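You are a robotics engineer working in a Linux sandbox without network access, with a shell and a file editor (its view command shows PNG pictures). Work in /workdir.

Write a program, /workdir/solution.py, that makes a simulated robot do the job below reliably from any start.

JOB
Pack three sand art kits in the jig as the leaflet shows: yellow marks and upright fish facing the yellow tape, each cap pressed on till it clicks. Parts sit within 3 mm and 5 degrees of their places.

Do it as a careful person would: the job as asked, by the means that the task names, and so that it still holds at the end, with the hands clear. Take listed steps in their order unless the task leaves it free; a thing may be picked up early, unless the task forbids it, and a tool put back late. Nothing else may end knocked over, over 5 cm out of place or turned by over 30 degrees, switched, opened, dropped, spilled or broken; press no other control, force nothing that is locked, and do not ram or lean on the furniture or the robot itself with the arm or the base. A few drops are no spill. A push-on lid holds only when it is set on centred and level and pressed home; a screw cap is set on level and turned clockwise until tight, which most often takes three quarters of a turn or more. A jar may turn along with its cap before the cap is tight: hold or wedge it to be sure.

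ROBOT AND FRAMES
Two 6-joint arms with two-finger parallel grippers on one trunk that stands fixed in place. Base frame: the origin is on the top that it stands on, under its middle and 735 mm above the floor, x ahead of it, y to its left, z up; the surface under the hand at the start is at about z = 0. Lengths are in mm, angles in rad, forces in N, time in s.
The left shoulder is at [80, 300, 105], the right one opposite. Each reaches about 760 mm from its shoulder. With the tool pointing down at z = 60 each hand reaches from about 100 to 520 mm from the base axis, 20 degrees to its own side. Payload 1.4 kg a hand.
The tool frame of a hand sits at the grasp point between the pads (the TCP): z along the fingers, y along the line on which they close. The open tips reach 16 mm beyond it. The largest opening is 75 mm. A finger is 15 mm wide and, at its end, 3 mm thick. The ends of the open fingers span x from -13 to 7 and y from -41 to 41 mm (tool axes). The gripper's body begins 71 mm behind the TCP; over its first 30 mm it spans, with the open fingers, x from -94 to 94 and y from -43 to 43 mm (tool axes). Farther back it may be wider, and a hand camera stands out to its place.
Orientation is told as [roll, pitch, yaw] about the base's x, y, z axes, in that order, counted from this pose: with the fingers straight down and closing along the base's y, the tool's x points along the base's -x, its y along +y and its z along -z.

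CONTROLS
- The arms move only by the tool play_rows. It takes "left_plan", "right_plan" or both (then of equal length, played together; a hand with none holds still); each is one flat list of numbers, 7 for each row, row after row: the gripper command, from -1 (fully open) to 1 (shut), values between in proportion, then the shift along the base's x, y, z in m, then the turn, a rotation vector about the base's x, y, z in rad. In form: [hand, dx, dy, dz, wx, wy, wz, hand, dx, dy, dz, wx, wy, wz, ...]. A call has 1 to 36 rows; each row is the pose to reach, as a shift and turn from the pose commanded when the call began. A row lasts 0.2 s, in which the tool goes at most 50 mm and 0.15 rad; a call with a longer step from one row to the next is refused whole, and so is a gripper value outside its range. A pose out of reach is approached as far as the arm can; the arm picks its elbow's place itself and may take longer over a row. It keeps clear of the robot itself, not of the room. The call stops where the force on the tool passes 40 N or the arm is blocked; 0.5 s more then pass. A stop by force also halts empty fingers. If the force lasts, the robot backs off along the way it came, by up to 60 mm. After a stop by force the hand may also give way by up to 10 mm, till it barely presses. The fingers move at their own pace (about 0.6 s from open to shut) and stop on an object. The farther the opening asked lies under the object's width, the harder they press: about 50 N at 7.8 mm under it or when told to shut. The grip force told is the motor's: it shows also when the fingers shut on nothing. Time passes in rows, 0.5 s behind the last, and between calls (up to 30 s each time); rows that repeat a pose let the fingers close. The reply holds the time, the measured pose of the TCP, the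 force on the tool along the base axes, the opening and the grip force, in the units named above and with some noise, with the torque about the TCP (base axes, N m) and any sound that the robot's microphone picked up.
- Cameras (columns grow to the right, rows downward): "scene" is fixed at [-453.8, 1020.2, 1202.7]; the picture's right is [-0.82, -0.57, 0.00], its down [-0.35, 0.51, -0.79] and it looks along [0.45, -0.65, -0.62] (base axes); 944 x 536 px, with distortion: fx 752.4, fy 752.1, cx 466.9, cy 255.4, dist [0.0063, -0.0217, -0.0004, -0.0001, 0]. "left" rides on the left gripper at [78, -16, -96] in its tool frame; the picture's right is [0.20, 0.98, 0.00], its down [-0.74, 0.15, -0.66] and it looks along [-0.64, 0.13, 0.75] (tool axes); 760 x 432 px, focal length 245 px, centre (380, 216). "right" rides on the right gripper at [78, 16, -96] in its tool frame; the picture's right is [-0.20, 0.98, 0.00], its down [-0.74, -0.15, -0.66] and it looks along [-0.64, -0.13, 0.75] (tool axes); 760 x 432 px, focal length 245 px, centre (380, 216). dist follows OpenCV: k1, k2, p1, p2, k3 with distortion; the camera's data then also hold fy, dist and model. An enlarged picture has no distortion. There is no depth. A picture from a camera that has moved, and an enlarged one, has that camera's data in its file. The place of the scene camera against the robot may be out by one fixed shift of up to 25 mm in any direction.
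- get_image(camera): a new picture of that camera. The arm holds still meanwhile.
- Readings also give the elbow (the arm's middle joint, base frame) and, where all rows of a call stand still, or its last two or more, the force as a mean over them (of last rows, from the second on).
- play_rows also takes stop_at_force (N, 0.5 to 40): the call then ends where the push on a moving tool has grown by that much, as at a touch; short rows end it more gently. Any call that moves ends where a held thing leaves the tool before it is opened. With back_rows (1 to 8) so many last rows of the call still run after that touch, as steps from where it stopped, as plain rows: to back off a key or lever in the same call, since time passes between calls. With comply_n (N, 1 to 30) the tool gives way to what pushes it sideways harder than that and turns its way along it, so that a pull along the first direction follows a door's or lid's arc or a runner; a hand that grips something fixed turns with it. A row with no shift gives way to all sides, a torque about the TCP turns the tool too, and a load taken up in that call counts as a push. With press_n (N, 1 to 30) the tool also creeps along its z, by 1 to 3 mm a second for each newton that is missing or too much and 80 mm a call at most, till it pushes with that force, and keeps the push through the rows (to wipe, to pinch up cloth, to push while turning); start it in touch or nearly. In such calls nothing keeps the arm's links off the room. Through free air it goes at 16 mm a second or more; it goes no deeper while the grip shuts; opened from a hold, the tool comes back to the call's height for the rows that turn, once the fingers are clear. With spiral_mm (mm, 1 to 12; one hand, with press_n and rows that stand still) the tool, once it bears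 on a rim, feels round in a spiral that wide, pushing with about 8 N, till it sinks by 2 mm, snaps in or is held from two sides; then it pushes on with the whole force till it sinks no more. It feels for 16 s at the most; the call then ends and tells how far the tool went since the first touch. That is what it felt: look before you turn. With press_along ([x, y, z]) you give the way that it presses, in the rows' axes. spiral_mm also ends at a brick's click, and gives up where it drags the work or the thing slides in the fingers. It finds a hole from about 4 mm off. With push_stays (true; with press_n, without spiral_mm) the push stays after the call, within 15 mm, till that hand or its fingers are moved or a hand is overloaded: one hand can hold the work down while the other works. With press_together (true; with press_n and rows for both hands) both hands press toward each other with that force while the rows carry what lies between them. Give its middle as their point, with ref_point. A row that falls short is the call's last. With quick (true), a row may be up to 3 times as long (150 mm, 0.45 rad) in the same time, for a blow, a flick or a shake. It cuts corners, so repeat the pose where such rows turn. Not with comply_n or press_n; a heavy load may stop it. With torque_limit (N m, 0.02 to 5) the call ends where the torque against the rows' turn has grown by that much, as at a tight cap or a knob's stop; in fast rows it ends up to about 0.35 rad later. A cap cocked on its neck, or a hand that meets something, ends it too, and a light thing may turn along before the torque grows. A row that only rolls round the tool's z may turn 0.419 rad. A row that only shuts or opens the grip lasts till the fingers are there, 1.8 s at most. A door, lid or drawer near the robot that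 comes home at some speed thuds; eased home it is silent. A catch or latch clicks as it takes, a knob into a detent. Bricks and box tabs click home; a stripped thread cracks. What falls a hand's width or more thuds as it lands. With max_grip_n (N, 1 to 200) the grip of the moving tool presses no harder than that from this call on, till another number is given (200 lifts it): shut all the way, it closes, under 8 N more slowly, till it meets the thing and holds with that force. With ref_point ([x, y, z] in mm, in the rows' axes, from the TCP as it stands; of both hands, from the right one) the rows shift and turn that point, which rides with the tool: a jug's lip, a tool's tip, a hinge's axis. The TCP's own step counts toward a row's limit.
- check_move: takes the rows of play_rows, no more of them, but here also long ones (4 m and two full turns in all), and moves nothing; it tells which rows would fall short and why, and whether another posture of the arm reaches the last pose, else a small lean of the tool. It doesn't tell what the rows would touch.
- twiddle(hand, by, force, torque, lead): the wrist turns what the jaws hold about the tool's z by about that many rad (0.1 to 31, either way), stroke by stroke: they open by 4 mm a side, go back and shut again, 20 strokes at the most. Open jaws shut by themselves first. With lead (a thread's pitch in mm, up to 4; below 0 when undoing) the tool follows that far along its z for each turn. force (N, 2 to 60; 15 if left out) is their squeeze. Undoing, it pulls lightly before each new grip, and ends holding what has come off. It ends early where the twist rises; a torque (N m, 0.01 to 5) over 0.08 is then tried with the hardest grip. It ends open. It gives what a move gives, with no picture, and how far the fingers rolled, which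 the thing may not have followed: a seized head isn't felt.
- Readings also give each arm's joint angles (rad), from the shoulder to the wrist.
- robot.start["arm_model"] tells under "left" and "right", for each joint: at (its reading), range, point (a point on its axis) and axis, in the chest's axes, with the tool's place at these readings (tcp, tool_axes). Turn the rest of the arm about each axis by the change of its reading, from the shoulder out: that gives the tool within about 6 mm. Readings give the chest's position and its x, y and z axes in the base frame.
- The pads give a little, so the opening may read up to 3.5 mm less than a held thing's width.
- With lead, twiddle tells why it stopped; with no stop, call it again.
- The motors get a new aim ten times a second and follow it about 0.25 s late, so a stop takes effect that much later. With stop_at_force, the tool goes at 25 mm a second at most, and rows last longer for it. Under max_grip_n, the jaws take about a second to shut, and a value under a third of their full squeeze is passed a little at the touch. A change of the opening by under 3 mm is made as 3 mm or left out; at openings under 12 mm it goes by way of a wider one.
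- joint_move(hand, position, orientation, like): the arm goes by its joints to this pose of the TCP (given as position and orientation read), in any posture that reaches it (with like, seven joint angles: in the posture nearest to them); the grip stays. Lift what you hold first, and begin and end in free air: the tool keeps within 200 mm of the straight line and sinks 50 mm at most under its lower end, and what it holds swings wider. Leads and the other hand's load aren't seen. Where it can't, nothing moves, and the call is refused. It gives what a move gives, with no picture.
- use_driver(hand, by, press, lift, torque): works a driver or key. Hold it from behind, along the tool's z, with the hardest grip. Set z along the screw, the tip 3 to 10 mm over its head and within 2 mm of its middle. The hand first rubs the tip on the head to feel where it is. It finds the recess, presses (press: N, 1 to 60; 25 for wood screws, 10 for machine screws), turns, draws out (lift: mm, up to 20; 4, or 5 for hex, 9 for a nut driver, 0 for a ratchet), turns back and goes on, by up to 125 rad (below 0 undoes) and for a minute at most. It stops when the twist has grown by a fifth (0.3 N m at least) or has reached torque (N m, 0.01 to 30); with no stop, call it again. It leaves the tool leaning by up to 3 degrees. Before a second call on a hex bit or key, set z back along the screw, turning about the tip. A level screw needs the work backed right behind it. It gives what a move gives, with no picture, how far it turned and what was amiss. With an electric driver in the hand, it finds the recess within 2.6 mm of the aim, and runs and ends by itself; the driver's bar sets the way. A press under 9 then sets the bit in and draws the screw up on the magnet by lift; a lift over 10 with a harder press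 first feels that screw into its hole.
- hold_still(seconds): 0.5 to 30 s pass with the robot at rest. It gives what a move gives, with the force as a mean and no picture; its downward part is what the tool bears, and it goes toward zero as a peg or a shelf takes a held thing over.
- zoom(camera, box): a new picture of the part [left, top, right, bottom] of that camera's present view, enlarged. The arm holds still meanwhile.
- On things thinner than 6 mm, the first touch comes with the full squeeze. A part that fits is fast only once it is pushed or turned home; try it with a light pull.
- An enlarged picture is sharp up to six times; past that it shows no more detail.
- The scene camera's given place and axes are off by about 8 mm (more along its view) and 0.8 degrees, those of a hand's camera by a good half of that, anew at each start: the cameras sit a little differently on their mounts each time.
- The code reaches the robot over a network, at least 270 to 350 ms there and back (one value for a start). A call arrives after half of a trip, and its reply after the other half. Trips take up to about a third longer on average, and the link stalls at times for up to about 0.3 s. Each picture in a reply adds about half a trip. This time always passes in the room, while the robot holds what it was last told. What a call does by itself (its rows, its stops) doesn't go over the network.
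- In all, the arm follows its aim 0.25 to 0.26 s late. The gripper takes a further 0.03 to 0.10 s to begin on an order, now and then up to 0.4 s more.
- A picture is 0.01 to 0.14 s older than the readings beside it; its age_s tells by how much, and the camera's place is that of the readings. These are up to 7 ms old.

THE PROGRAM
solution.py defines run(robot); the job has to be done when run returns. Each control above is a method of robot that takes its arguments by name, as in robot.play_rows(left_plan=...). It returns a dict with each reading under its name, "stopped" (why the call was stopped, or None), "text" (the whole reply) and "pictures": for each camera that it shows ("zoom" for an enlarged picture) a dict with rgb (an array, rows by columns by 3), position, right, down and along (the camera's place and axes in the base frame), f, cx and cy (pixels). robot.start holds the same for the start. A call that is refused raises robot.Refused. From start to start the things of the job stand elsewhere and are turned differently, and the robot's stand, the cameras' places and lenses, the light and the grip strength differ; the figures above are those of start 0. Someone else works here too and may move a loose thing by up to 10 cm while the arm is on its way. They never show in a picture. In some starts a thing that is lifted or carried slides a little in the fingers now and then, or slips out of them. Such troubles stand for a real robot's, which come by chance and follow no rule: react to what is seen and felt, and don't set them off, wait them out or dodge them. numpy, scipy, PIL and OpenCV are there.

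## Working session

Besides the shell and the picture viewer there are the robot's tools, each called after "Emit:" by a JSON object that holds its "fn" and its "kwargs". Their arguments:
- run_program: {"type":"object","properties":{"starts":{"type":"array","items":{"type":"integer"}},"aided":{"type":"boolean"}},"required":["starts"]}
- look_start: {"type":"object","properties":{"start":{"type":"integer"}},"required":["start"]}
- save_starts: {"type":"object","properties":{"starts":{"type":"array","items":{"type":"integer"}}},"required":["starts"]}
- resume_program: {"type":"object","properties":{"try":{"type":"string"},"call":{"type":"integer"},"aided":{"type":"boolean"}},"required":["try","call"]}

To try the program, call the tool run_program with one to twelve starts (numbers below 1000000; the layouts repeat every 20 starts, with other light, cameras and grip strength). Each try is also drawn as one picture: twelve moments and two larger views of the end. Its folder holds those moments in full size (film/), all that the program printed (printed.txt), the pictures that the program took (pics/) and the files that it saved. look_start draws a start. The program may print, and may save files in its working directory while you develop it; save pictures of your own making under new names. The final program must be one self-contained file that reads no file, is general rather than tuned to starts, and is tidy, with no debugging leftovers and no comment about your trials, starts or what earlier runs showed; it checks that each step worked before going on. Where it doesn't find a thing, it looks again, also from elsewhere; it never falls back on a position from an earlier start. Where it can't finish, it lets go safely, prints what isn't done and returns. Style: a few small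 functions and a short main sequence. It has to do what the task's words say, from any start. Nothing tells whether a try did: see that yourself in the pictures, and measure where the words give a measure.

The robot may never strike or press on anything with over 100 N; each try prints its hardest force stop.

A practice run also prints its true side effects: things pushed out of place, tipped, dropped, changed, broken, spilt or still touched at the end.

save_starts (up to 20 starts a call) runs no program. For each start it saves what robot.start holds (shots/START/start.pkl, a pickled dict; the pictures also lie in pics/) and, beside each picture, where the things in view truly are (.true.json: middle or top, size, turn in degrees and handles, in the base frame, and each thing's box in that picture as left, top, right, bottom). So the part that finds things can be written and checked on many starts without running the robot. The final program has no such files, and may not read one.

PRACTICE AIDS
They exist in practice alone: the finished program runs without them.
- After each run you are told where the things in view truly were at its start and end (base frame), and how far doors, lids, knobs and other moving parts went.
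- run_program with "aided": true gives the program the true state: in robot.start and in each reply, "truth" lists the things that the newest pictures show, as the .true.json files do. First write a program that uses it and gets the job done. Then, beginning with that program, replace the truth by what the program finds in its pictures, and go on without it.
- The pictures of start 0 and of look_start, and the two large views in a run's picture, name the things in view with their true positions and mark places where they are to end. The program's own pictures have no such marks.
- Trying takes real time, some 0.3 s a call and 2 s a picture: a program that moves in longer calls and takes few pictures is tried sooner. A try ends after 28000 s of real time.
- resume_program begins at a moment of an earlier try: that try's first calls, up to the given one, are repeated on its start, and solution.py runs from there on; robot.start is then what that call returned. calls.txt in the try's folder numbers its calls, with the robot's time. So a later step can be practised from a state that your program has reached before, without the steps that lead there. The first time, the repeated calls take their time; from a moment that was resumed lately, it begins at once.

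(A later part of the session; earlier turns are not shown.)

```bash
cd /workdir; cat src/i_cell.py src/j_survey.py devtail.py lg.py pk.py rep.py pic.py
```

```text
# ---------------------------------------------------------------- the work place

TRUNK = np.reshape([(-150, 48, -48, 48, 0, 70), (-150, 25, -30, 30, 0, 800), (20, 100, 260, 340, 0, 130),
                    (20, 100, -340, -260, 0, 130), (-900, -130, -900, 900, 0, 900), (730, 900, -900, 900, 0, 900)], (-1, 3, 2))
LOW_AIR = np.reshape((110, 900, -900, 900, 0, 135), (1, 3, 2))


def surroundings(right, left, far):
    """Boxes for what stands round the job's things: baskets and walls beside them, the leaflet behind."""
    beside = np.reshape([(150, 900, -1999, right - 25, 0, 90), (150, 900, left + 40, 1999, 0, 80),
                         (-900, 900, -1999, right - 230, 0, 900), (-900, 900, left + 400, 1999, 0, 900)], (-1, 3, 2))
    return [(beside, HERE), (np.reshape((0, 300, right + 60, left - 120, 0, 305), (1, 3, 2)), shift(far) @ turn('y', 30))]


def level_doubt(pose, mm, degrees, rise=0.0, tilt=0.0):
    """The doubt of a thing that may have slid and turned on the table."""
    return spread(inv(pose) @ shift(*pose[:3, 3]), (mm, mm, rise), (tilt, tilt, degrees))


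class Cell:
    """The robot and all that it knows of the table."""

    def __init__(self, robot):
        self.robot, self.belief, self.things, self.failures = robot, Belief(), [], []
        self.keep_out = surroundings(-520, 560, 400) + surroundings(min(robot.start['right_position'][1] + 130, -200), 300, 400)
        self.arms = [Arm(self, 'left', 1), Arm(self, 'right', -1)]
        self.scene = Camera(self.belief, robot, 'scene', None, HERE, spread(HERE, 15, 0.8))
        self.probe = Thing(self.belief, None, None, HERE, np.zeros((6, 6)))

    def add(self, shape, parent=None, local=NOWHERE, doubt=np.zeros((6, 6)), depth=0):
        self.things.append(Thing(self.belief, shape, parent, local, doubt, depth))
        return self.things[-1]

    def all(self, *shapes):
        return [thing for thing in self.things if thing.shape in shapes]

    def obstacles(self, arm=None, but=None):
        """What a moving arm must keep clear of; with no arm given, only what stands on the table."""
        tools = [other.tool for other in self.arms if arm in (other, None)]
        boxes = [(thing.shape.boxes, thing.world()) for thing in self.things if thing is not but and thing.parent not in tools]
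        boxes += [box for other in self.arms if other.tool not in tools for box in other.boxes()]
        unsure = any(thing.lost() for thing in self.things) and arm and arm.told[2, 3] > 170
        return Obstacles(boxes + [(TRUNK, HERE)] + self.keep_out + [(LOW_AIR, HERE)] * bool(unsure))

    def riders(self, thing):
        return [(rider.shape, inv(thing.world()) @ rider.world()) for rider in self.things if rider.rides(thing)]

    def measure(self, view, thing, stand_in=None, tries=3):
        """Fits a thing to a view, near to where it, or a stand-in, is believed to be."""
        view.pose, frame = view.camera.world(), stand_in or thing
        others = [(other.shape, other.world()) for other in self.things if other is not thing and not other.rides(thing)]
        others += [shape for arm in self.arms for shape in arm.shapes()[arm.tool is thing:]]
        return fit(view, thing.shape, self.riders(thing), frame.world(), others, self.belief.doubt(frame, view.camera), tries)

    def observe(self, view, thing, least=0.3):
        """Learns a thing's pose from a view, and tells whether the view shows it."""
        found = self.measure(view, thing)
        if found.merit > least:
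            self.belief.learn(thing, view.camera, found)
        return found.merit > least

    def track(self, view, thing, doubt):
        """Observes a thing that has probably stayed in place, but may have shifted within this doubt."""
        steady = self.measure(view, thing)
        if steady.merit < 0.7:
            self.probe.put(thing.parent, thing.local, doubt)
            shifted = self.measure(view, thing, self.probe)
            if shifted.merit > max(steady.merit + 0.12, 0.4):
                thing.loosen(doubt)
                steady = shifted
        if steady.merit > 0.25:
            self.belief.learn(thing, view.camera, steady)
        return steady.merit > 0.25

    def look(self, arm):
        """Takes a picture and brings the jig, rack and tray, and with them the arm, up to date."""
        view = arm.camera.picture()
        for thing in self.all(JIG, RACK, TRAY):
            thing.loosen(level_doubt(thing.world(), 0.4, 0.1))
            marks = apply(inv(arm.camera.world()) @ thing.world(), thing.shape.marks)
            known = np.linalg.norm(self.belief.doubt(thing, arm.camera)[:3]) < 70
            if known and (view.shows(marks) & (dot(marks, marks) < 600 ** 2)).mean() > 0.7:
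                self.observe(view, thing, 0.45)
        return view

    def overview(self, point, arm=None):
        """A view of a place from above, by the given hand or else by the nearer one."""
        arm = arm or self.arms[int(point[1] < 0)]
        self.arms[arm.side > 0].park()
        arm.aim_at(np.r_[point[:2], 0], 350, [UP])
        view = self.look(arm)
        self.observe(view, arm.tool, 0.4)
        return view

    def find(self, view, thing, rests, area, sure):
        """Searches a view for a thing that lies anywhere in an area, and tells whether it was found.
        Only what is found for sure is learnt from; else a glimpse will do."""
        def trial(pose, tries):
            self.probe.put(None, pose, level_doubt(pose, size / 25, 5, *uneven))
            found = self.measure(view, thing, self.probe, tries)
            apart = taken.distance(apply(found.pose, thing.shape.bounds.mean(1)[None]))[0] > 0
            return found.merit * np.sqrt(found.share) * apart, pose, found

        view.pose, size = view.camera.world(), np.ptp(thing.shape.bounds, axis=1).max()
        taken = Obstacles([(TRUNK, HERE)] + [(other.shape.boxes, other.world()) for other in self.things
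                                             if other is not thing and not other.rides(thing)])
        uneven = (4, 3) if thing.depth else (0, 0)
        trials = [trial(pose, 1) for pose in hunt(view, thing.shape.carrying(self.riders(thing)), rests, area)]
        trials += [trial(pose, 3) for _, pose, _ in sorted(trials, key=lambda trial: -trial[0])[:3]]
        merit, pose, found = max(trials, key=lambda trial: trial[0], default=(0, None, None))
        if merit < (0.42 if sure else 0.27):
            return False
        thing.put(None, pose, level_doubt(pose, 60, 20, *uneven))
        if sure:
            self.belief.learn(thing, view.camera, found)
        return True


# ---------------------------------------------------------------- finding the things

TABLE_AREA = (130, 460, -560, 620)
RACK_SLOTS = ((BOARD, -50, (0.8, 1, 0.3), (1.5, 0.3, 0.8)), (STRIP, 33, (1, 1, 0.3), (2.5, 1.5, 3)), (STICK, 85, (1, 1, 0.3), (3, 3, 0)))
CAP_RESTS = [shift(z=9), shift(z=21) @ turn('x', 90)]


def near(thing, reach):
    return ((thing.last if thing.lost() else thing.world())[:2, 3:] + (-reach, reach)).ravel()


def confirm(cell, thing, rests, reach):
    """Looks from close by where a thing is believed to be, and tells whether it is within reach of that."""
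    view = cell.overview(thing.world()[:2, 3])
    if thing.depth:
        view = view.camera.picture(apply(thing.world(), thing.shape.marks * 3))
    return cell.find(view, thing, rests, near(thing, reach), True)


def locate(cell, things, rests, area):
    """Searches an area for lost things, by the scene camera and then by the hands from one place after
    another.  What is glimpsed must also show in a second view from close by."""
    x0, x1, y0, y1 = area
    for attempt in range(10):
        if attempt:
            view = cell.overview(((x0 + x1) / 2, y0 + (y1 - y0) * (0.1 + 0.8 * ((attempt * 0.618 + 0.1) % 1))))
        else:
            view = cell.scene.picture(np.array(list(itertools.product((x0, x1), (y0, y1), (0, 100)))))
        for thing in [thing for thing in things if thing.lost() and cell.find(view, thing, rests, area, False)]:
            if not confirm(cell, thing, rests, 80):
                thing.lose()
        if not any(thing.lost() for thing in things):
            return
    raise Setback('something of the job is not to be seen')


def survey(cell):
    """Finds the jig, the rack, the tray and the caps, and learns from them how far the arms are out."""
    jig, rack, tray = [cell.add(shape) for shape in (JIG, RACK, TRAY)]
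    for y in ROWS:
        cell.add(CASE, tray, shift(58, y, 11), spread(HERE, (0.8, 0.8, 0.3), (0.5, 0.3, 0.8)), 14)
        for shape, x, mm, degrees in RACK_SLOTS:
            cell.add(shape, rack, shift(x, y, 12), spread(HERE, mm, degrees), 21.5)
    for arm in cell.arms:
        arm.follow(np.linspace(arm.posture() - (0, 0.35, 0, 0, 0, 0), REST, 20))
    locate(cell, [jig, rack, tray], [HERE], TABLE_AREA)
    marks = np.concatenate([apply(thing.world(), thing.shape.marks) for thing in (rack, tray)])
    cell.keep_out = surroundings(marks[:, 1].min(), marks[:, 1].max(), apply(rack.world(), RACK.marks)[:, 0].max())
    for arm in cell.arms[::-1]:
        for thing in sorted((jig, rack, tray), key=lambda thing: -arm.side * thing.world()[1, 3])[:2] * 2:
            cell.overview(thing.world()[:2, 3], arm)
    locate(cell, [cell.add(CAP, depth=10) for _ in POCKETS], CAP_RESTS, near(tray, 160))


def take_stock(cell, kind):
    """Looks anew for whatever may have been moved or dropped."""
    for arm in cell.arms:
        arm.park()
    loose = [part for part in cell.all(kind.shape) if not part.parent]
    for thing in cell.all(JIG, RACK, TRAY) + loose:
        rests, area = CAP_RESTS if thing in loose else [HERE], near(thing, 250)
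        if thing.lost() or not confirm(cell, thing, rests, 130):
            thing.lose()
            locate(cell, [thing], rests, area)


# ---- development only
import pickle, time, traceback, sys
np.set_printoptions(precision=2,suppress=True,linewidth=200)
LOG=[];NAMES={id(v):k for k,v in list(globals().items()) if isinstance(v,Shape)}
def nm(s): return NAMES.get(id(s),'fingers')
def gapof(s): return None if id(s) in NAMES else round(2*float(s.quads[8,0,1]))
def ref(s): return nm(s) if id(s) in NAMES else gapof(s)
STATE={'n':0,'out':open('log.txt','w'),'cell':None}
def say(*a): print(*a,file=STATE['out'],flush=True)
class Rec:
    def __init__(s,robot): s.r=robot;s.start=robot.start;s.Refused=robot.Refused
    def __getattr__(s,k):
        def call(**a):
            r=getattr(s.r,k)(**a);STATE['n']+=1;STATE['last']=r
            for p in r.get('pictures',{}).values(): p['n']=STATE['n']
            if 'truth' in r: LOG.append(('truth',STATE['n'],r['truth']))
            if k=='play_rows':
                h='left' if 'left_plan' in a else 'right';pl=np.reshape(a[h+'_plan'],(-1,7))
                LOG.append(('play',STATE['n'],h,pl,{x:y for x,y in a.items() if 'plan' not in x},{x[len(h)+1:]:y for x,y in r.items() if x.startswith(h)},r['stopped']))
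                o={x:y for x,y in a.items() if 'plan' not in x}
                extra={x:y for x,y in r.items() if not x.startswith(('left','right','chest','arm_model')) and x not in('text','pictures','truth','time') and y is not None}
                say(f"#{STATE['n']} t={r['time']:.0f} {h} rows={len(pl)} d={pl[-1,1:4]*1000} p={np.array(r[h+'_position'])} f={np.array(r[h+'_contact_force'])} gap={r[h+'_finger_gap']}",o or '',extra or '')
                if r['stopped'] or 'press_n' in o or 'ound' in r['text'] or 'heard' in r['text']: say('   TEXT',' | '.join(l for l in r['text'].split('\n') if not l.startswith(('left','right','chest','time')))[:600])
            else: say(f"#{STATE['n']} {k}",a)
            return r
        return call
_vi=View.__init__
def _vinit(s,p,c=None):
    _vi(s,p,c);s.n=p.get('n',0);s.told=s.pose.copy()
View.__init__=_vinit
_fit=fit
def fit(view,shape,riders,guess,others,doubt,tries):
    views=[view];f=_fit(view,shape,riders,guess,others,doubt,tries)
    LOG.append(('fit',STATE['n'],[(v.n,v.pose.copy(),v.told[:3,3],v.f,v.centre) for v in views],ref(shape),[(ref(s),p) for s,p in riders],guess,[(ref(s),p.astype(np.float32)) for s,p in others],doubt,tuple(f)))
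    d=untwist(inv(guess)@f.pose);d[3:]=np.degrees(d[3:]);sd=np.sqrt((doubt**2).sum(1));sd[3:]=np.degrees(sd[3:])
    if not STATE.get('quiet'): say(f'    fit[{len(LOG)-1}] {nm(shape)} merit {f.merit:.2f} n {f.count} sh {f.share:.2f} step {d} sd {sd}')
    return f
_find=Cell.find
def _f(s,view,thing,*a):
    STATE['quiet']=1;k=len(LOG);r=_find(s,view,thing,*a);STATE['quiet']=0
    m=sorted([(round(float(l[-1][0]*l[-1][2]**.5),2),i+k) for i,l in enumerate(LOG[k:]) if l[0]=='fit'])[::-1][:4]
    say('    find',view.camera.name,nm(thing.shape),r,m,thing.world()[:3,3],round(yaw_of(thing.world()),1),thing.world()[2,:3]);return r
Cell.find=_f
def _wrap(name):
    f=globals()[name]
    def g(*a,**k):
        say('>>',name,*[getattr(x,'name',None) or (nm(x.shape)+str(x.world()[:3,3].round()) if isinstance(x,Thing) else x if isinstance(x,(int,np.integer)) else '') for x in a]);return f(*a,**k)
    globals()[name]=g
for _n in ('survey','locate','take','put','hand_over','take_stock'):
    if _n in globals(): _wrap(_n)
_ia=Insertion.approach
def _a(s): say('>> put',s.arm.name,s.kind.name,s.grasp);_ia(s)
Insertion.approach=_a
_ci=Cell.__init__
def _c(s,r): STATE['cell']=s;_ci(s,r)
Cell.__init__=_c
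_si=Setback.__init__
def _s(s,*a): STATE.setdefault('sb',[]).append(f"#{STATE['n']} {str(a[0])[:70]}");say('!! SETBACK',*a);_si(s,*a)
Setback.__init__=_s
_run=run
def run(robot):
    t0=time.process_time()
    try: _run(Rec(robot))
    except Exception: print(traceback.format_exc().split('\n')[-2][:150]);traceback.print_exc(file=STATE['out'])
    c=STATE['cell']
    for t in c.things: say('END',nm(t.shape),apply(t.world(),t.shape.bounds.mean(1)[None])[0],round(yaw_of(t.world()),1),bool(t.seat))
    for a in c.arms: say('ARM',a.name,np.degrees(a.joints.error),a.joints.origin()-a.base,a.camera.local[:3,3])
    print('cpu %.0f calls %d'%(time.process_time()-t0,STATE['n']),STATE.get('sb',''))
    pickle.dump(LOG,open('log.pkl','wb'))
_tr=Arm.travel
def _t(s,goal):
    try: _tr(s,goal)
    except Setback as e:
        if 'free way' in str(e): say('   ends',s.posture(),goal,s.cell.obstacles(s).clearance(s,np.array([s.posture(),goal]),s.balls()),s.cell.obstacles(s).clearance(s,np.linspace(s.posture(),goal,15),s.balls()))
        raise
Arm.travel=_t
import sys,glob,re
d=glob.glob(f'/workdir/runs/{sys.argv[1]}*')[0];L=open(d+'/log.txt').read().split('\n')
if len(sys.argv)==2:
    n='';out=''
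    for l in L:
        if l.startswith('#'): n=l.split()[0]
        if l.startswith(('>>','!!','   TEXT','Trace')): out+=f'{n} {" ".join(l.split()[1:])[:110]} | ' if l[0]!='!' else f'{n} !!{l[10:130]} | '
    print(out)
else:
    a,b=int(sys.argv[2]),int(sys.argv[3]);n=0
    for l in L:
        if l.startswith('#'): n=int(l.split()[0][1:])
        if a<=n<=b:
            l=re.sub(r' +',' ',l).replace('[ ','[').replace(' ]',']')
            l=re.sub(r'(\.\d)\d+',r'\1',l) if not 'merit' in l else re.sub(r'(\.\d)\d+(?=[ \]])',r'\1',l.split(' step ')[1]).join([l.split(' step ')[0]+' ',''])
            l=re.sub(r" t=\d+|{'camera.*|left |right ",'',l)
            print(l[:230])
import sys,glob,re
for d in sorted(sum([glob.glob(f'/workdir/runs/{a}*') for a in sys.argv[1:]],[])):
    L=open(d+'/log.txt').read().split('\n');n='';print('==',d[14:],end=' ');out=[]
    for l in L:
        if l.startswith('#'): n=l.split()[0]
        if l.startswith('>> put'): out.append([n+l.split()[3],[]])
        if l.startswith('      poke'): out[-1][1].append([])
        if l.startswith('      lag'): out[-1][1][-1].append(round(float(re.findall(r'\[(.*?)\]',l)[1])))
    print(len(out),'puts;',*[f'{a}{b}' for a,b in out if len(b)!=1 or max(b[0],default=9)>4])
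"""replay of logged fits: python rep.py RUN idx idx ... -> v/a.png"""
from dev import *
import sys
def shp(r): return globals().get(r,LINK) if isinstance(r,str) else fingers(r)
class Run:
    def __init__(s,name):
        s.dir=glob.glob(f'/workdir/runs/{name}*')[0] if not os.path.isdir(name) else name;s.log=pickle.load(open(s.dir+'/log.pkl','rb'))
        calls=[int(l.split()[0][1:]) for l in open(s.dir+'/log.txt') if l.startswith('#') and l.split()[1] in('get_image','zoom')]
        files=sorted([f for f in glob.glob(s.dir+'/pics/*.png') if not os.path.basename(f).startswith('000')],key=lambda f:int(os.path.basename(f).split('_')[0]))
        s.pic=dict(zip(calls,files))
    def get(s,k):
        _,n,vs,shape,riders,guess,others,doubt,f=s.log[k];views=[]
        for vn,pose,*_ in vs:
            v=load(s.pic[vn]);v.pose=pose;views.append(v)
        return views,shp(shape),[(shp(a),b) for a,b in riders],guess,[(shp(a),b.astype(float)) for a,b in others],doubt,Fit(*(f if len(f)==6 else f[:2]+(1,)+f[2:]))
    def show(s,k,guess=False,pose=None,z=1):
        views,shape,riders,g,others,doubt,f=s.get(k);W=shape.carrying(riders)
        im=draw(views[0],[(W,f.pose if pose is None else pose)],others,k=z)
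        if guess:
            m=outline(views[0],W,g,others,1,300)[0]
            for p in (views[0].pixels(apply(inv(views[0].pose)@g,m))+.5)*z-.5: cv2.circle(im,tuple((p*16).astype(int)),10,(255,0,255),-1,cv2.LINE_AA,4)
        cv2.putText(im,f'{k} #{s.log[k][1]} {s.log[k][3]} {f.merit:.2f}',(5,20),0,.6,(255,0,0),2);return im
if __name__=='__main__':
    r=Run(sys.argv[1]);ks=[a for a in sys.argv[2:]]
    ims=[r.show(int(k.rstrip('g')),k.endswith('g')) for k in ks]
    save(ims,'v/a.png',min(len(ims),2 if len(ims)<=4 else 3),1.0 if len(ims)<=4 else .85)
from rep import *
r=Run(sys.argv[1]);ims=[]
for n in sys.argv[2:]:
    im=np.array(Image.open(r.pic[int(n)]).convert('RGB'));im=cv2.resize(im,(760,432),interpolation=cv2.INTER_AREA)
    cv2.putText(im,'#'+n,(5,20),0,.6,(255,0,0),2);ims.append(im)
save(ims,'v/a.png',min(len(ims),2 if len(ims)<=4 else 3),1.0 if len(ims)<=4 else .8)
```

```bash
cd /workdir; export OMP_NUM_THREADS=1 OPENBLAS_NUM_THREADS=1; python pk.py 017; python lg.py 017_start0; python lg.py 017_start0 230 292
```

```text
== 017_start0 6 puts; #214case[[-1, 2, 10], [-2, 1, 9], [-2, 1, 8], [-2, 2, 10], [0, 2, 11], [-1, 0, 8], [0, 2, 9], [2, 0, 9]] #298case[[0, 0, 8], [1, 0, 8], [-2, 0, 8], [-2, 1, 8], [1, 2, 9], [2, 2, 9], [3, 0, 8], [0, 1, 9]] #382case[[0, 0, 8], [-2, 1, 8], [1, 1, 9], [0, 1, 8], [-1, 3, 9], [-1, 2, 9], [1, 1, 9], [1, 2, 7]] #467case[[0, 1, 9], [-3, 1, 9], [-1, 1, 9], [-1, 1, 9], [-1, 0, 8], [2, 0, 7], [1, 2, 9], [1, 2, 9]]
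== 017_start1 15 puts; #299board[[1, 5, -4, 1, 2]] #450strip[[-1, -2, 5, 0, 0]] #529stick[[0, 3, 9], [0, 2, 11], [1, -1, 3, 3, -1, 0]]
== 017_start2 17 puts; #251board[[-1, 1, 7], [0, -2, 5, 11], [-3, 1, 6, 15], [1, 0, 6], [-5, 1, 2, 10], [1, -1, 3, 8], [-3, -1, 7], [1, 2, 11]] #423strip[[1, 1, 3, 1, 16], [6, -1, -2, 8], [1, 0, 4, 14], [5, 1, 7], [3, 1, 8], [2, 1, 5, 15], [7], [6, 10]] #593stick[[7], [0, 0, 3, -2, 0]] #677stick[[0, 0, 5, 1, 2, -2]]
== 017_start3 15 puts; #276board[[-1, 3, 11], [2, 3, -2, 0, 2]] #607cap[[0, 0, 8], [-1, -1, 7], [3, -1, 8], [-1, 2, 7], [0, -1, 8], [-2, 0, 8], [2, -2, 8], [1, 0, 8]] #701cap[[7], [7], [6, -1, 7], [-2, 2, 7], [0, 1, 8], [1, 2, 8], [1, 1, 8], [3, 3, 8]] #801cap[[-1, 1, 8], [1, -4, 1, 1]]
== 017_start4 15 puts; #141case[[-1, 0, 5, -3, 3]]
== 017_start5 16 puts; #446stick[[0, 0, 5, -1, 2, 0]] #609cap[[10], [9], [13], [11], []] #684cap[[13], [13]]
== 017_start6 15 puts;
== 017_start8 13 puts; #145case[[0, 1, 1, 5, 3]] #224board[[3, 1, -2, 6, 14], [2, -1, 1, 8], [1, 0, 6, 16], [2, 1, -2, 7], [3, -1, 1, 6, 14], [1, 4, -4, 4, 12], [1, 0, 6, 16], [0, 4, 10]] #319board[[5, 8], [5, 8], [4, 7], [4, 7], [4, 7], [4, 7], [3, 7], [2, 6, 11]] #562strip[[-1, -1, 0, 6, 19], [1, 3, -1, 9], [3, 2, -3, 7], []] #653strip[] #662strip[]
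 survey | #2 locate | #35 locate | #46 take left case CASE[374. 139. 11.] 94 | #64 put left case 94 | #87 take right case CASE[214. 139. 11.] 97 | #103 hand_over right left case 128 | #107 take left case CASE[431. 8. 478.] 128 | #120 hand_over left right case 31 | #125 take right case CASE[381. 95. 305.] 31 | #139 put right case 31 | #161 take left case CASE[294. 140. 11.] 31 | #178 hand_over left right case 128 | #182 take right case CASE[ 370. -133. 274.] 128 | #195 hand_over right left case 96 | #200 take left case CASE[438. -23. 468.] 96 | #214 put left case 96 | #288 !! a case would not go home | #288 take_stock case | #298 put left case 96 | #372 !! a case would not go home | #372 take_stock case | #382 put left case 96 | #457 !! a case would not go home | #457 take_stock case | #467 put left case 96 | #542 !! a case would not go home | #542 (most recent call last): | 
#230 rows=4 d=[-1.1 0.3 14.4] p=[248.2 -105.9 132.3] f=[-1.6 1.8 -0.8] gap=22.0 
#231 rows=1 d=[0.6 -0.6 -2.1] p=[249.4 -105.7 131.3] f=[0.5 -0.1 0.3] gap=22.0 
 poke 0 0 tilt 0.0
#232 rows=1 d=[-0.5 -0.8 2.8] p=[248.9 -106.4 133.7] f=[-1.6 3.1 -0.7] gap=22.0 
#233 zoom 
 fit[670] JIG merit 0.56 n 300 sh 0.50 [0.0 -0.2 0.2 -0.0 0.1 0.0] sd [0.4 0.5 0.3 0.1 0.1 0.2]
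 fit[671] CASE merit 0.27 n 109 sh 0.47 [0.4 0.0 -2.5 -0.0 0.1 0.0] sd [1.1 1.0 0.9 0.4 0.4 0.4]
 fit[672] CASE merit 0.23 n 110 sh 0.47 [0.4 -0.0 -2.5 0.0 0.1 0.] sd [11.4 1.1 6.9 0.5 7.0 0.4]
#234 zoom 
 fit[674] JIG merit 0.78 n 300 sh 0.16 [0.1 1.2 -1.3 0.4 0.0 0.0] sd [0.6 1.1 0.4 0.4 0.3 0.3]
 fit[675] CASE merit 0.54 n 300 sh 0.62 [0.1 0.0 -0.1 -0.0 -0.0 0.1] sd [0.4 0.2 0.2 0.1 0.2 0.1]
#235 rows=1 d=[-0.2 -0.3 -1.9] p=[248.7 -107.4 129.3] f=[0.9 -2.1 0.4] gap=22.0 
 lag -4 [0.2 0.0 2.3] [-2.3] lead [-0.0 0.7 2.4]
#236 rows=1 d=[-0.0 0.6 -1.5] p=[248. -107.5 128.5] f=[-0.7 1.6 0.2] gap=22.0 
 lag 0 [-0.9 -0.4 -0.6] [0.8] lead [0.6 1.4 1.6]
#237 rows=3 d=[0.6 0.7 -9.8] p=[248.7 -106.2 127.5] f=[2.3 -1.9 4.] gap=22.0 
 lag 9 [-2.7 0.2 -8.3] [8.7] lead [0.6 0.9 -7.1]
#238 rows=4 d=[-0.6 -0.9 10.1] p=[248.3 -106.4 129.6] f=[-1.1 1.5 0.] gap=22.0 
#239 rows=1 d=[0.3 -0.4 1.9] p=[249.3 -106.6 132.5] f=[-1.7 4.4 -0.7] gap=22.0 
 poke 1.5 0 tilt 0.0
#240 rows=1 d=[-0.7 -1.7 3.0] p=[248.6 -108.5 135.] f=[-3.7 3.8 0.5] gap=22.0 
#241 zoom 
 fit[689] JIG merit 0.57 n 300 sh 0.51 [0.2 -0.0 0.3 -0.0 0.0 0.0] sd [0.5 0.4 0.3 0.1 0.1 0.2]
 fit[690] CASE merit 0.23 n 111 sh 0.48 [-0.1 0.0 -0.7 0.0 0.1 -0.0] sd [1.0 1.0 0.9 0.4 0.4 0.4]
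 fit[691] CASE merit 0.45 n 109 sh 0.46 [0.4 -0. -0.5 0. 0.5 0.0] sd [11.4 1.1 6.9 0.5 7.0 0.4]
#242 zoom 
 fit[693] JIG merit 0.82 n 300 sh 0.15 [-0.0 1.2 -1.1 0.1 -0.0 -0.2] sd [1.2 1.1 0.8 0.4 0.3 0.3]
 fit[694] CASE merit 0.53 n 300 sh 0.63 [0.3 -0.0 0.0 -0.0 -1.2 0.1] sd [3.8 0.4 0.7 0.2 0.9 0.2]
#243 rows=1 d=[-0.6 0.4 -2.6] p=[248.7 -108.4 129.9] f=[3.3 -5.6 0.8] gap=22.0 
 lag -4 [0.8 0.7 2.1] [-2.3] lead [-0.7 0.3 2.4]
#244 rows=1 d=[-0.7 0.2 -1.5] p=[247.9 -107.5 129.3] f=[3.9 -4.5 0.1] gap=22.0 
 lag 0 [0.1 0.2 -1.0] [0.9] lead [-0.7 -0.3 1.4]
#245 rows=3 d=[0.0 -0.6 -10.0] p=[246.7 -107.5 127.6] f=[0.3 2.1 2.7] gap=22.0 
 lag 9 [-2.4 -0.8 -7.8] [8.2] lead [0.5 -0.9 -6.8]
#246 rows=4 d=[-0.5 0.9 9.8] p=[246.8 -107.7 129.6] f=[0.6 -1. 0.1] gap=22.0 
#247 rows=1 d=[1.1 -0.4 2.6] p=[247.6 -108.1 133.7] f=[-0.8 0. -0.3] gap=22.0 
 poke -1.5 0 tilt 0.0
#248 rows=1 d=[0.4 2.9 2.5] p=[246.1 -105.9 135.8] f=[-1.8 4.8 0.] gap=22.0 
#249 zoom 
 fit[708] JIG merit 0.58 n 300 sh 0.51 [-0.2 0.2 -0.0 0.0 0.0 -0.] sd [0.5 0.4 0.3 0.1 0.1 0.2]
 fit[709] CASE merit 0.40 n 88 sh 0.44 [-0.4 0.0 -0.3 0.0 0.2 -0.0] sd [1.4 1.1 0.9 0.4 0.5 0.4]
 fit[710] CASE merit 0.47 n 172 sh 0.43 [1.1 0.8 0.1 0.1 1.4 0.1] sd [11.6 1.1 6.9 0.5 7.0 0.4]
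#250 zoom 
 fit[712] JIG merit 0.76 n 300 sh 0.13 [-0.0 0.5 -0.7 0.2 0.0 -0.0] sd [0.8 1.1 0.4 0.4 0.3 0.3]
 fit[713] CASE merit 0.56 n 300 sh 0.64 [0.2 0.0 0.1 0.0 -0.2 0.0] sd [0.6 0.3 0.3 0.1 0.3 0.1]
#251 rows=2 d=[2.0 0.9 -3.6] p=[248. -105.7 130.3] f=[0.7 -1.8 0.7] gap=22.0 
 lag -4 [0.1 -0.5 1.8] [-1.8] lead [0.1 0.7 1.8]
#252 rows=1 d=[0.1 0.7 -2.1] p=[247.1 -104.7 130.4] f=[1.1 -4. 2.3] gap=22.0 
 lag 0 [-0.9 -0.8 -1.9] [2.1] lead [1.1 0.5 -0.4]
#253 rows=3 d=[1.0 -0.3 -11.2] p=[247.6 -104.1 129.3] f=[-0.4 -1.5 5.4] gap=22.0 
 lag 9 [-3. -0.2 -9.5] [10.0] lead [1.6 -0.4 -10.5]
#254 rows=4 d=[-1.6 0.4 13.5] p=[246.9 -104.8 132.1] f=[-1.7 1.6 -0.5] gap=22.0 
#255 rows=1 d=[1.2 -0.2 0.0] p=[247.3 -104.9 133.3] f=[1.3 -3.1 1.8] gap=22.0 
 poke 0 1 tilt 0.0
#256 rows=1 d=[1.8 -1.6 2.8] p=[249.4 -106.3 135.1] f=[-0.6 1.2 -0.9] gap=22.0 
#257 zoom 
 fit[727] JIG merit 0.58 n 300 sh 0.52 [0.1 0.1 0.1 0.0 0.0 0.0] sd [0.4 0.4 0.3 0.1 0.1 0.2]
 fit[728] CASE merit 0.54 n 103 sh 0.45 [1.3 0.1 -0.5 0.0 0.0 0.0] sd [1.0 1.0 0.9 0.4 0.4 0.4]
 fit[729] CASE merit 0.57 n 112 sh 0.46 [4.4 -0.2 -0.9 0.0 -0.8 -0.] sd [11.6 1.1 6.9 0.5 7.0 0.4]
#258 zoom 
 fit[731] JIG merit 0.81 n 300 sh 0.16 [0.0 -1.3 -0.5 -0.0 0.0 0.2] sd [0.7 1.1 0.4 0.4 0.3 0.3]
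 fit[732] CASE merit 0.58 n 300 sh 0.62 [0.0 0.0 0.1 0.0 -0.1 0.0] sd [0.4 0.2 0.2 0.1 0.2 0.1]
#259 rows=1 d=[0.8 -1.1 -2.7] p=[251. -107.4 132.] f=[-2. 4. 0.1] gap=22.0 
 lag -4 [0.3 0.6 0.2] [-0.3] lead [-0.7 -0.0 0.3]
#260 rows=1 d=[-0.7 -0.0 -3.6] p=[250.4 -108.1 130.5] f=[1. -1.7 2.7] gap=22.0 
 lag 0 [-1.2 0.2 -1.8] [2.1] lead [-0.9 0.6 -1.8]
#261 rows=3 d=[-0.1 0.6 -11.1] p=[249.9 -106.7 130.5] f=[0.7 -1.5 4.8] gap=22.0 
 lag 9 [-3.8 0.6 -10.3] [10.9] lead [-0.5 -0.1 -12.9]
#262 rows=4 d=[0.5 0.1 15.9] p=[250.4 -106. 133.] f=[-1.1 -0.2 1.1] gap=21.7 
#263 rows=1 d=[-0.3 -1.3 -0.6] p=[249.7 -107.3 133.5] f=[1.2 -0.8 0.1] gap=21.7 
 poke 0 -1 tilt 0.0
#264 rows=1 d=[-1.6 -0.0 2.8] p=[249.4 -107.6 135.7] f=[-1.4 0.3 0.1] gap=21.7 
#265 zoom 
 fit[746] JIG merit 0.59 n 300 sh 0.51 [-0.2 0.0 0.1 0.0 0.0 -0.0] sd [0.4 0.4 0.2 0.1 0.1 0.2]
 fit[747] CASE merit 0.51 n 96 sh 0.44 [0.9 0.1 -0.4 0.0 -0.0 0.0] sd [1.0 1.0 0.8 0.4 0.4 0.4]
 fit[748] CASE merit 0.22 n 93 sh 0.45 [-1.2 0.3 -0.4 0.4 0.3 -0.0] sd [11.6 1.1 6.9 0.5 7.0 0.4]
#266 zoom 
 fit[750] JIG merit 0.77 n 300 sh 0.15 [-0.2 1.3 -0.1 0.1 0.0 -0.1] sd [0.6 1.1 0.3 0.4 0.3 0.3]
 fit[751] CASE merit 0.55 n 300 sh 0.62 [-0.1 -0.0 0.1 -0.0 -0.1 -0.] sd [0.3 0.2 0.2 0.1 0.1 0.1]
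#267 rows=1 d=[-2.2 -0.5 -3.0] p=[248.3 -107.5 131.1] f=[1.3 -1.9 0.4] gap=21.7 
 lag -4 [1.6 0.8 1.0] [-1.4] lead [-1.1 -0.6 1.5]
#268 rows=1 d=[-1.1 -0.6 -2.4] p=[247.5 -108.1 129.] f=[1.4 -3.1 0.8] gap=21.7 
 lag 0 [0.0 0.3 -0.4] [0.3] lead [-1.4 -0.6 1.2]
#269 rows=3 d=[-0.3 -0. -9.3] p=[246.8 -107.5 127.9] f=[2. -3.5 3.8] gap=21.7 
 lag 9 [-2.6 0.0 -7.7] [8.1] lead [-1.0 -1.2 -7.0]
#270 rows=4 d=[1.0 1.2 10.0] p=[247.8 -106.6 130.4] f=[-2.5 5.2 0.2] gap=21.7 
#271 rows=1 d=[-0.6 -1.3 2.2] p=[247.7 -107.9 133.4] f=[-0.9 2.3 -0.5] gap=21.7 
 poke 3 0 tilt 0.0
#272 rows=1 d=[0.4 -3.0 3.2] p=[248.3 -110.6 137.1] f=[-1.6 3.4 0.1] gap=21.7 
#273 zoom 
 fit[765] JIG merit 0.58 n 300 sh 0.50 [0. -0.0 0.1 0.0 0. -0.0] sd [0.3 0.3 0.2 0.1 0.1 0.2]
 fit[766] CASE merit 0.48 n 96 sh 0.45 [-0.1 0.0 -0.3 0.0 0.1 -0.] sd [1.0 1.1 0.9 0.4 0.4 0.4]
 fit[767] CASE merit 0.63 n 105 sh 0.44 [3.8 0.1 -0.1 0.0 0.4 0.0] sd [11.6 1.2 6.9 0.5 7.0 0.4]
#274 zoom 
 fit[769] JIG merit 0.79 n 300 sh 0.14 [-0.2 1.5 -0.1 0.2 0.0 -0.0] sd [1.2 1.1 0.9 0.4 0.3 0.3]
 fit[770] CASE merit 0.54 n 300 sh 0.64 [-1.9 0.4 0.5 0.1 -1.5 0.1] sd [0.8 0.3 0.5 0.2 0.5 0.2]
#275 rows=2 d=[-0.4 -3.4 -4.3] p=[247.5 -113.2 132.5] f=[-1.6 2.4 0.1] gap=21.7 
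 lag -4 [1.5 -0.6 -0.3] [-0.0] lead [0.3 -0.8 0.2]
#276 rows=1 d=[0.3 -0.7 -3.7] p=[249.1 -115.1 130.5] f=[2.4 -3.2 2.9] gap=21.7 
 lag 0 [-1.6 1.0 -1.3] [1.7] lead [-0.8 0.2 -1.5]
#277 rows=3 d=[-1.2 1.1 -10.8] p=[246.9 -114.4 129.1] f=[0.5 -1.5 6.2] gap=21.7 
 lag 9 [-4.9 -0.4 -8.1] [9.1] lead [0.1 0.7 -10.9]
#278 rows=4 d=[-0.1 -0.7 13.9] p=[246.9 -114.4 130.9] f=[-0.4 2. -0.4] gap=21.7 
#279 rows=1 d=[1.0 0.9 1.7] p=[247.5 -114.4 133.2] f=[0.3 2.1 -1.1] gap=21.7 
 poke -3 0 tilt 0.0
#280 rows=1 d=[0.5 6.9 3.4] p=[246.8 -108.4 131.3] f=[1.4 -2.5 1.] gap=21.7 
#281 zoom 
 fit[784] JIG merit 0.45 n 300 sh 0.54 [0.0 -0.1 0.1 0.0 -0.0 -0.0] sd [0.4 0.4 0.3 0.1 0.1 0.2]
 fit[785] CASE merit 0.53 n 96 sh 0.45 [-2.4 -0.1 -0.7 -0. 0.1 -0.0] sd [1.1 1.1 0.9 0.4 0.4 0.4]
 fit[786] CASE merit 0.47 n 180 sh 0.46 [-3.6 0.5 0.6 0.0 3.1 0.0] sd [11.6 1.2 6.9 0.5 7.0 0.4]
#282 zoom 
 fit[788] JIG merit 0.75 n 300 sh 0.13 [-0.1 -1.2 -0.3 -0.0 0.1 0.1] sd [0.7 1.2 0.4 0.4 0.3 0.4]
 fit[789] CASE merit 0.51 n 300 sh 0.66 [-0.2 0.0 0.1 -0.0 -0.3 -0.0] sd [0.5 0.2 0.3 0.1 0.2 0.1]
#283 rows=2 d=[2.3 3.2 1.7] p=[249. -106.6 134.8] f=[-0.5 -0.6 -0.8] gap=21.7 
 lag -4 [-1.7 0.1 -1.3] [1.7] lead [0.1 1.4 -1.7]
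#284 rows=2 d=[0.0 1.4 -5.7] p=[249.2 -104.1 129.4] f=[0.7 -1. 0.4] gap=21.7 
 lag 0 [0.5 0.4 -0.6] [0.4] lead [-0.0 0.4 -2.1]
#285 rows=3 d=[-0.1 -1.0 -9.4] p=[248.4 -104. 128.6] f=[2.6 -2.7 5.] gap=21.7 
 lag 9 [-2.2 -0.0 -8.2] [8.5] lead [0.6 -0.7 -10.7]
#286 rows=4 d=[-0.6 0.7 13.7] p=[247.8 -103.6 136.7] f=[-2.3 4.6 0.8] gap=21.7 
#287 rows=1 d=[1.2 -1.4 -3.7] p=[248.9 -104. 133.8] f=[-0.4 -0.3 -0.7] gap=21.7 
#288 rows=3 d=[0.0 -1.0 12.1] p=[249.9 -105.3 144.9] f=[-2. 1.6 -0.7] gap=21.7 
!! SETBACK a case would not go home
>> take_stock case
#289 rows=22 d=[111.9 397.2 484.5] p=[368.1 290.5 622.3] f=[0.5 -1.1 -2.7] gap=21.7 
#290 rows=16 d=[229.0 -167.2 474.7] p=[361. -299.4 623.] f=[-1.3 0.6 -2.8] gap=43.3 
#291 rows=14 d=[-48.0 161.6 -287.5] p=[313.4 -138.5 340.8] f=[0. -0.6 -2.6] gap=43.3 
#292 rows=14 d=[-117.9 16.2 -135.5] p=[194.9 -120.8 203.4] f=[1. 0.8 0.6] gap=43.3 
```

```bash
cd /workdir; export OMP_NUM_THREADS=1 OPENBLAS_NUM_THREADS=1; python rep.py 017_start0 671 674 675 767; python lg.py 017_start0 200 229 | cut -c1-200
```

```text
#200 zoom 
 fit[594] CASE merit 0.47 n 300 sh 0.97 [0.1 -3.7 -1.3 -0.0 0.7 0.4] sd [2.1 2.0 2.1 0.9 1.0 0.9]
 fit[595] CASE merit 0.44 n 300 sh 0.97 [0.1 -3.7 -1.3 -0.0 0.7 0.3] sd [6.8 2.0 6.5 0.7 7.0 0.7]
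>> take case CASE[438. -23. 468.] 96 
#201 rows=1 d=[0. 0. 0.] p=[259.2 93.8 537.5] f=[0. -0.1 0.2] gap=46.7 {'max_grip_n': 200} 
#202 rows=18 d=[105.6 30.6 -100.8] p=[363. 125.1 438.7] f=[-1.2 -0.9 0.5] gap=46.7 
#203 get_image 
 fit[601] fingers merit 0.69 n 300 sh 0.75 [-0.0 -0.6 0.5 0.0 -0.0 0.2] sd [2.0 2.1 2.0 0.6 0.6 0.7]
#204 zoom 
 fit[603] CASE merit 0.56 n 300 sh 0.98 [-0.8 0.2 -1.3 -0.2 0.2 -0.4] sd [1.7 0.7 1.8 0.6 0.6 0.7]
#205 rows=2 d=[13.1 -21.3 6.4] p=[375.3 105.3 440.7] f=[-0.9 0.7 -1.9] gap=46.7 
#206 zoom 
 fit[607] CASE merit 0.49 n 300 sh 0.98 [1.3 0.8 -1.3 0.0 -0.0 -0.0] sd [1.1 1. 0.9 0.3 0.4 0.3]
#207 rows=3 d=[19.5 -35.7 16.8] p=[395.3 70. 456.8] f=[-0.7 0.1 -0.4] gap=46.7 
#208 zoom 
 fit[611] CASE merit 0.34 n 300 sh 0.98 [-0.3 0.4 -1.0 0.0 -0.1 -0.0] sd [1.1 1.0 0.9 0.3 0.4 0.3]
#209 rows=1 d=[2.8 -5.7 3.2] p=[398.1 63.8 461.] f=[1.2 0.7 -0.9] gap=46.7 
#210 rows=1 d=[2.1 -2.7 0.1] p=[400.6 61.1 461.8] f=[2. 0. 1.7] gap=46.7 
#211 rows=1 d=[0. 0. 0.] p=[400.8 61.2 462.] f=[0.1 0.6 0.6] gap=22.0 {'max_grip_n': 40} 
#212 rows=1 d=[0. 0. 0.] p=[418.6 -9.9 465.3] f=[-1.2 -0.6 -0.1] gap=43.3 {'max_grip_n': 200} 
#213 rows=6 d=[-26.2 -70.5 -26.0] p=[395.2 -78.3 441.7] f=[3.2 0.9 2.2] gap=43.3 
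#214 rows=16 d=[-35.4 -221.2 185.7] p=[361.4 -298.8 626.2] f=[0.2 0.2 0.4] gap=43.3 
>> put case 96
#215 rows=23 d=[-154.1 -165.5 -303.7] p=[248.5 -104.1 160.8] f=[-1.7 3.5 0.8] gap=22.0 
#216 get_image 
 fit[627] RACK merit 0.70 n 147 sh 0.15 [3.1 0.4 4.8 -0.2 -0.7 0.2] sd [2.5 3.9 3.3 0.5 0.5 0.6]
 fit[628] JIG merit 0.87 n 271 sh 0.17 [0.8 -0.7 0.7 -0.0 -0.1 -0.1] sd [1.6 1.7 1.3 0.3 0.3 0.4]
#217 rows=13 d=[-171.1 233.5 -114.5] p=[188.1 -67.7 515.9] f=[1.2 -0.5 1.1] gap=43.3 
#218 rows=12 d=[-56.0 -65.2 -362.0] p=[131.2 -131.6 154.] f=[0. 0.2 1.] gap=43.3 
#219 get_image 
 fit[634] JIG merit 0.61 n 300 sh 1.00 [-1.6 -2.1 -1.6 0.0 0.5 0.1] sd [2.5 2.4 1.9 0.5 0.5 0.5]
 fit[635] fingers merit 0.46 n 69 sh 0.58 [-1.9 0.3 1. 0.0 0.3 -0.0] sd [1.3 1.1 0.9 0.4 0.3 0.4]
#220 zoom 
 fit[637] CASE merit 0.45 n 48 sh 0.65 [-1.1 0.2 0.6 -0.0 -0.0 -0.0] sd [1.6 1.2 1.1 0.7 0.8 0.7]
 fit[638] CASE merit 0.44 n 189 sh 0.58 [28.9 0.0 0.0 -0.0 -15.7 0.0] sd [11.9 0.8 6.9 0.4 7.0 0.4]
#221 rows=2 d=[0.5 1.4 -10.0] p=[247.8 -103.2 144.4] f=[2.4 -4.9 2.] gap=22.0 
#222 zoom 
 fit[642] JIG merit 0.57 n 300 sh 0.54 [1.1 0.9 0.2 0.1 0.2 0.0] sd [0.5 0.7 0.4 0.2 0.2 0.3]
 fit[643] CASE merit 0.26 n 97 sh 0.44 [-0.9 0.0 -0.8 0.0 0.4 -0.0] sd [1.1 1.3 0.7 0.7 0.5 0.7]
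 fit[644] CASE merit 0.52 n 31 sh 0.35 [11.4 -0.0 2.0 -0.0 -6.7 0.0] sd [11.9 1.0 6.9 0.4 7.0 0.4]
#223 zoom 
 fit[646] JIG merit 0.84 n 300 sh 0.17 [-0.3 -0.3 -0.5 -0.0 -0.0 0.0] sd [1.0 0.9 0.7 0.3 0.2 0.3]
 fit[647] CASE merit 0.57 n 300 sh 0.54 [-6.5 -0.0 3.8 -0.2 7.3 1.9] sd [3.4 1. 1.8 0.6 2.9 0.6]
 poke 0 0 tilt 0.0
#224 rows=2 d=[0.9 -3.2 -9.7] p=[248.9 -106.6 135.7] f=[-0.8 1.2 0.4] gap=22.0 
#225 zoom 
 fit[651] JIG merit 0.51 n 300 sh 0.51 [0.2 0.2 0.0 -0.0 0.1 0.1] sd [0.4 0.4 0.2 0.1 0.1 0.2]
 fit[652] CASE merit 0.29 n 101 sh 0.45 [0.0 0.0 0.6 0.0 -0.0 0.0] sd [0.9 0.8 0.6 0.4 0.4 0.4]
 fit[653] CASE merit 0.30 n 119 sh 0.48 [0.4 0.1 -2.5 0.0 0.3 0.0] sd [11.3 0.8 6.9 0.4 7. 0.4]
#226 zoom 
 fit[655] JIG merit 0.85 n 300 sh 0.15 [0.3 -0.4 0.1 -0.0 -0.1 -0.0] sd [0.8 0.7 0.4 0.3 0.2 0.2]
 fit[656] CASE merit 0.53 n 300 sh 0.61 [0.3 0.1 -0.2 -0.0 0.0 0.2] sd [0.5 0.3 0.4 0.2 0.3 0.2]
#227 rows=2 d=[0.0 0.3 -5.4] p=[248.8 -106.2 129.2] f=[-2.7 4.5 0.2] gap=22.0 
 lag -4 [0.3 -0.1 0.9] [-1.0] lead [0.1 -0.0 1.0]
#228 rows=1 d=[0.1 -0.1 -2.9] p=[248.6 -106.6 128.7] f=[0.9 -1.4 1.9] gap=22.0 
 lag 0 [-1.3 -0.2 -2.1] [2.4] lead [0.5 0.1 -1.4]
#229 rows=3 d=[0.3 0.2 -11.5] p=[248.3 -105.8 127.2] f=[0.2 -0.6 4.] gap=22.0 
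 lag 9 [-3.1 -0.4 -9.3] [9.8] lead [1.1 -0.3 -11.4]
```

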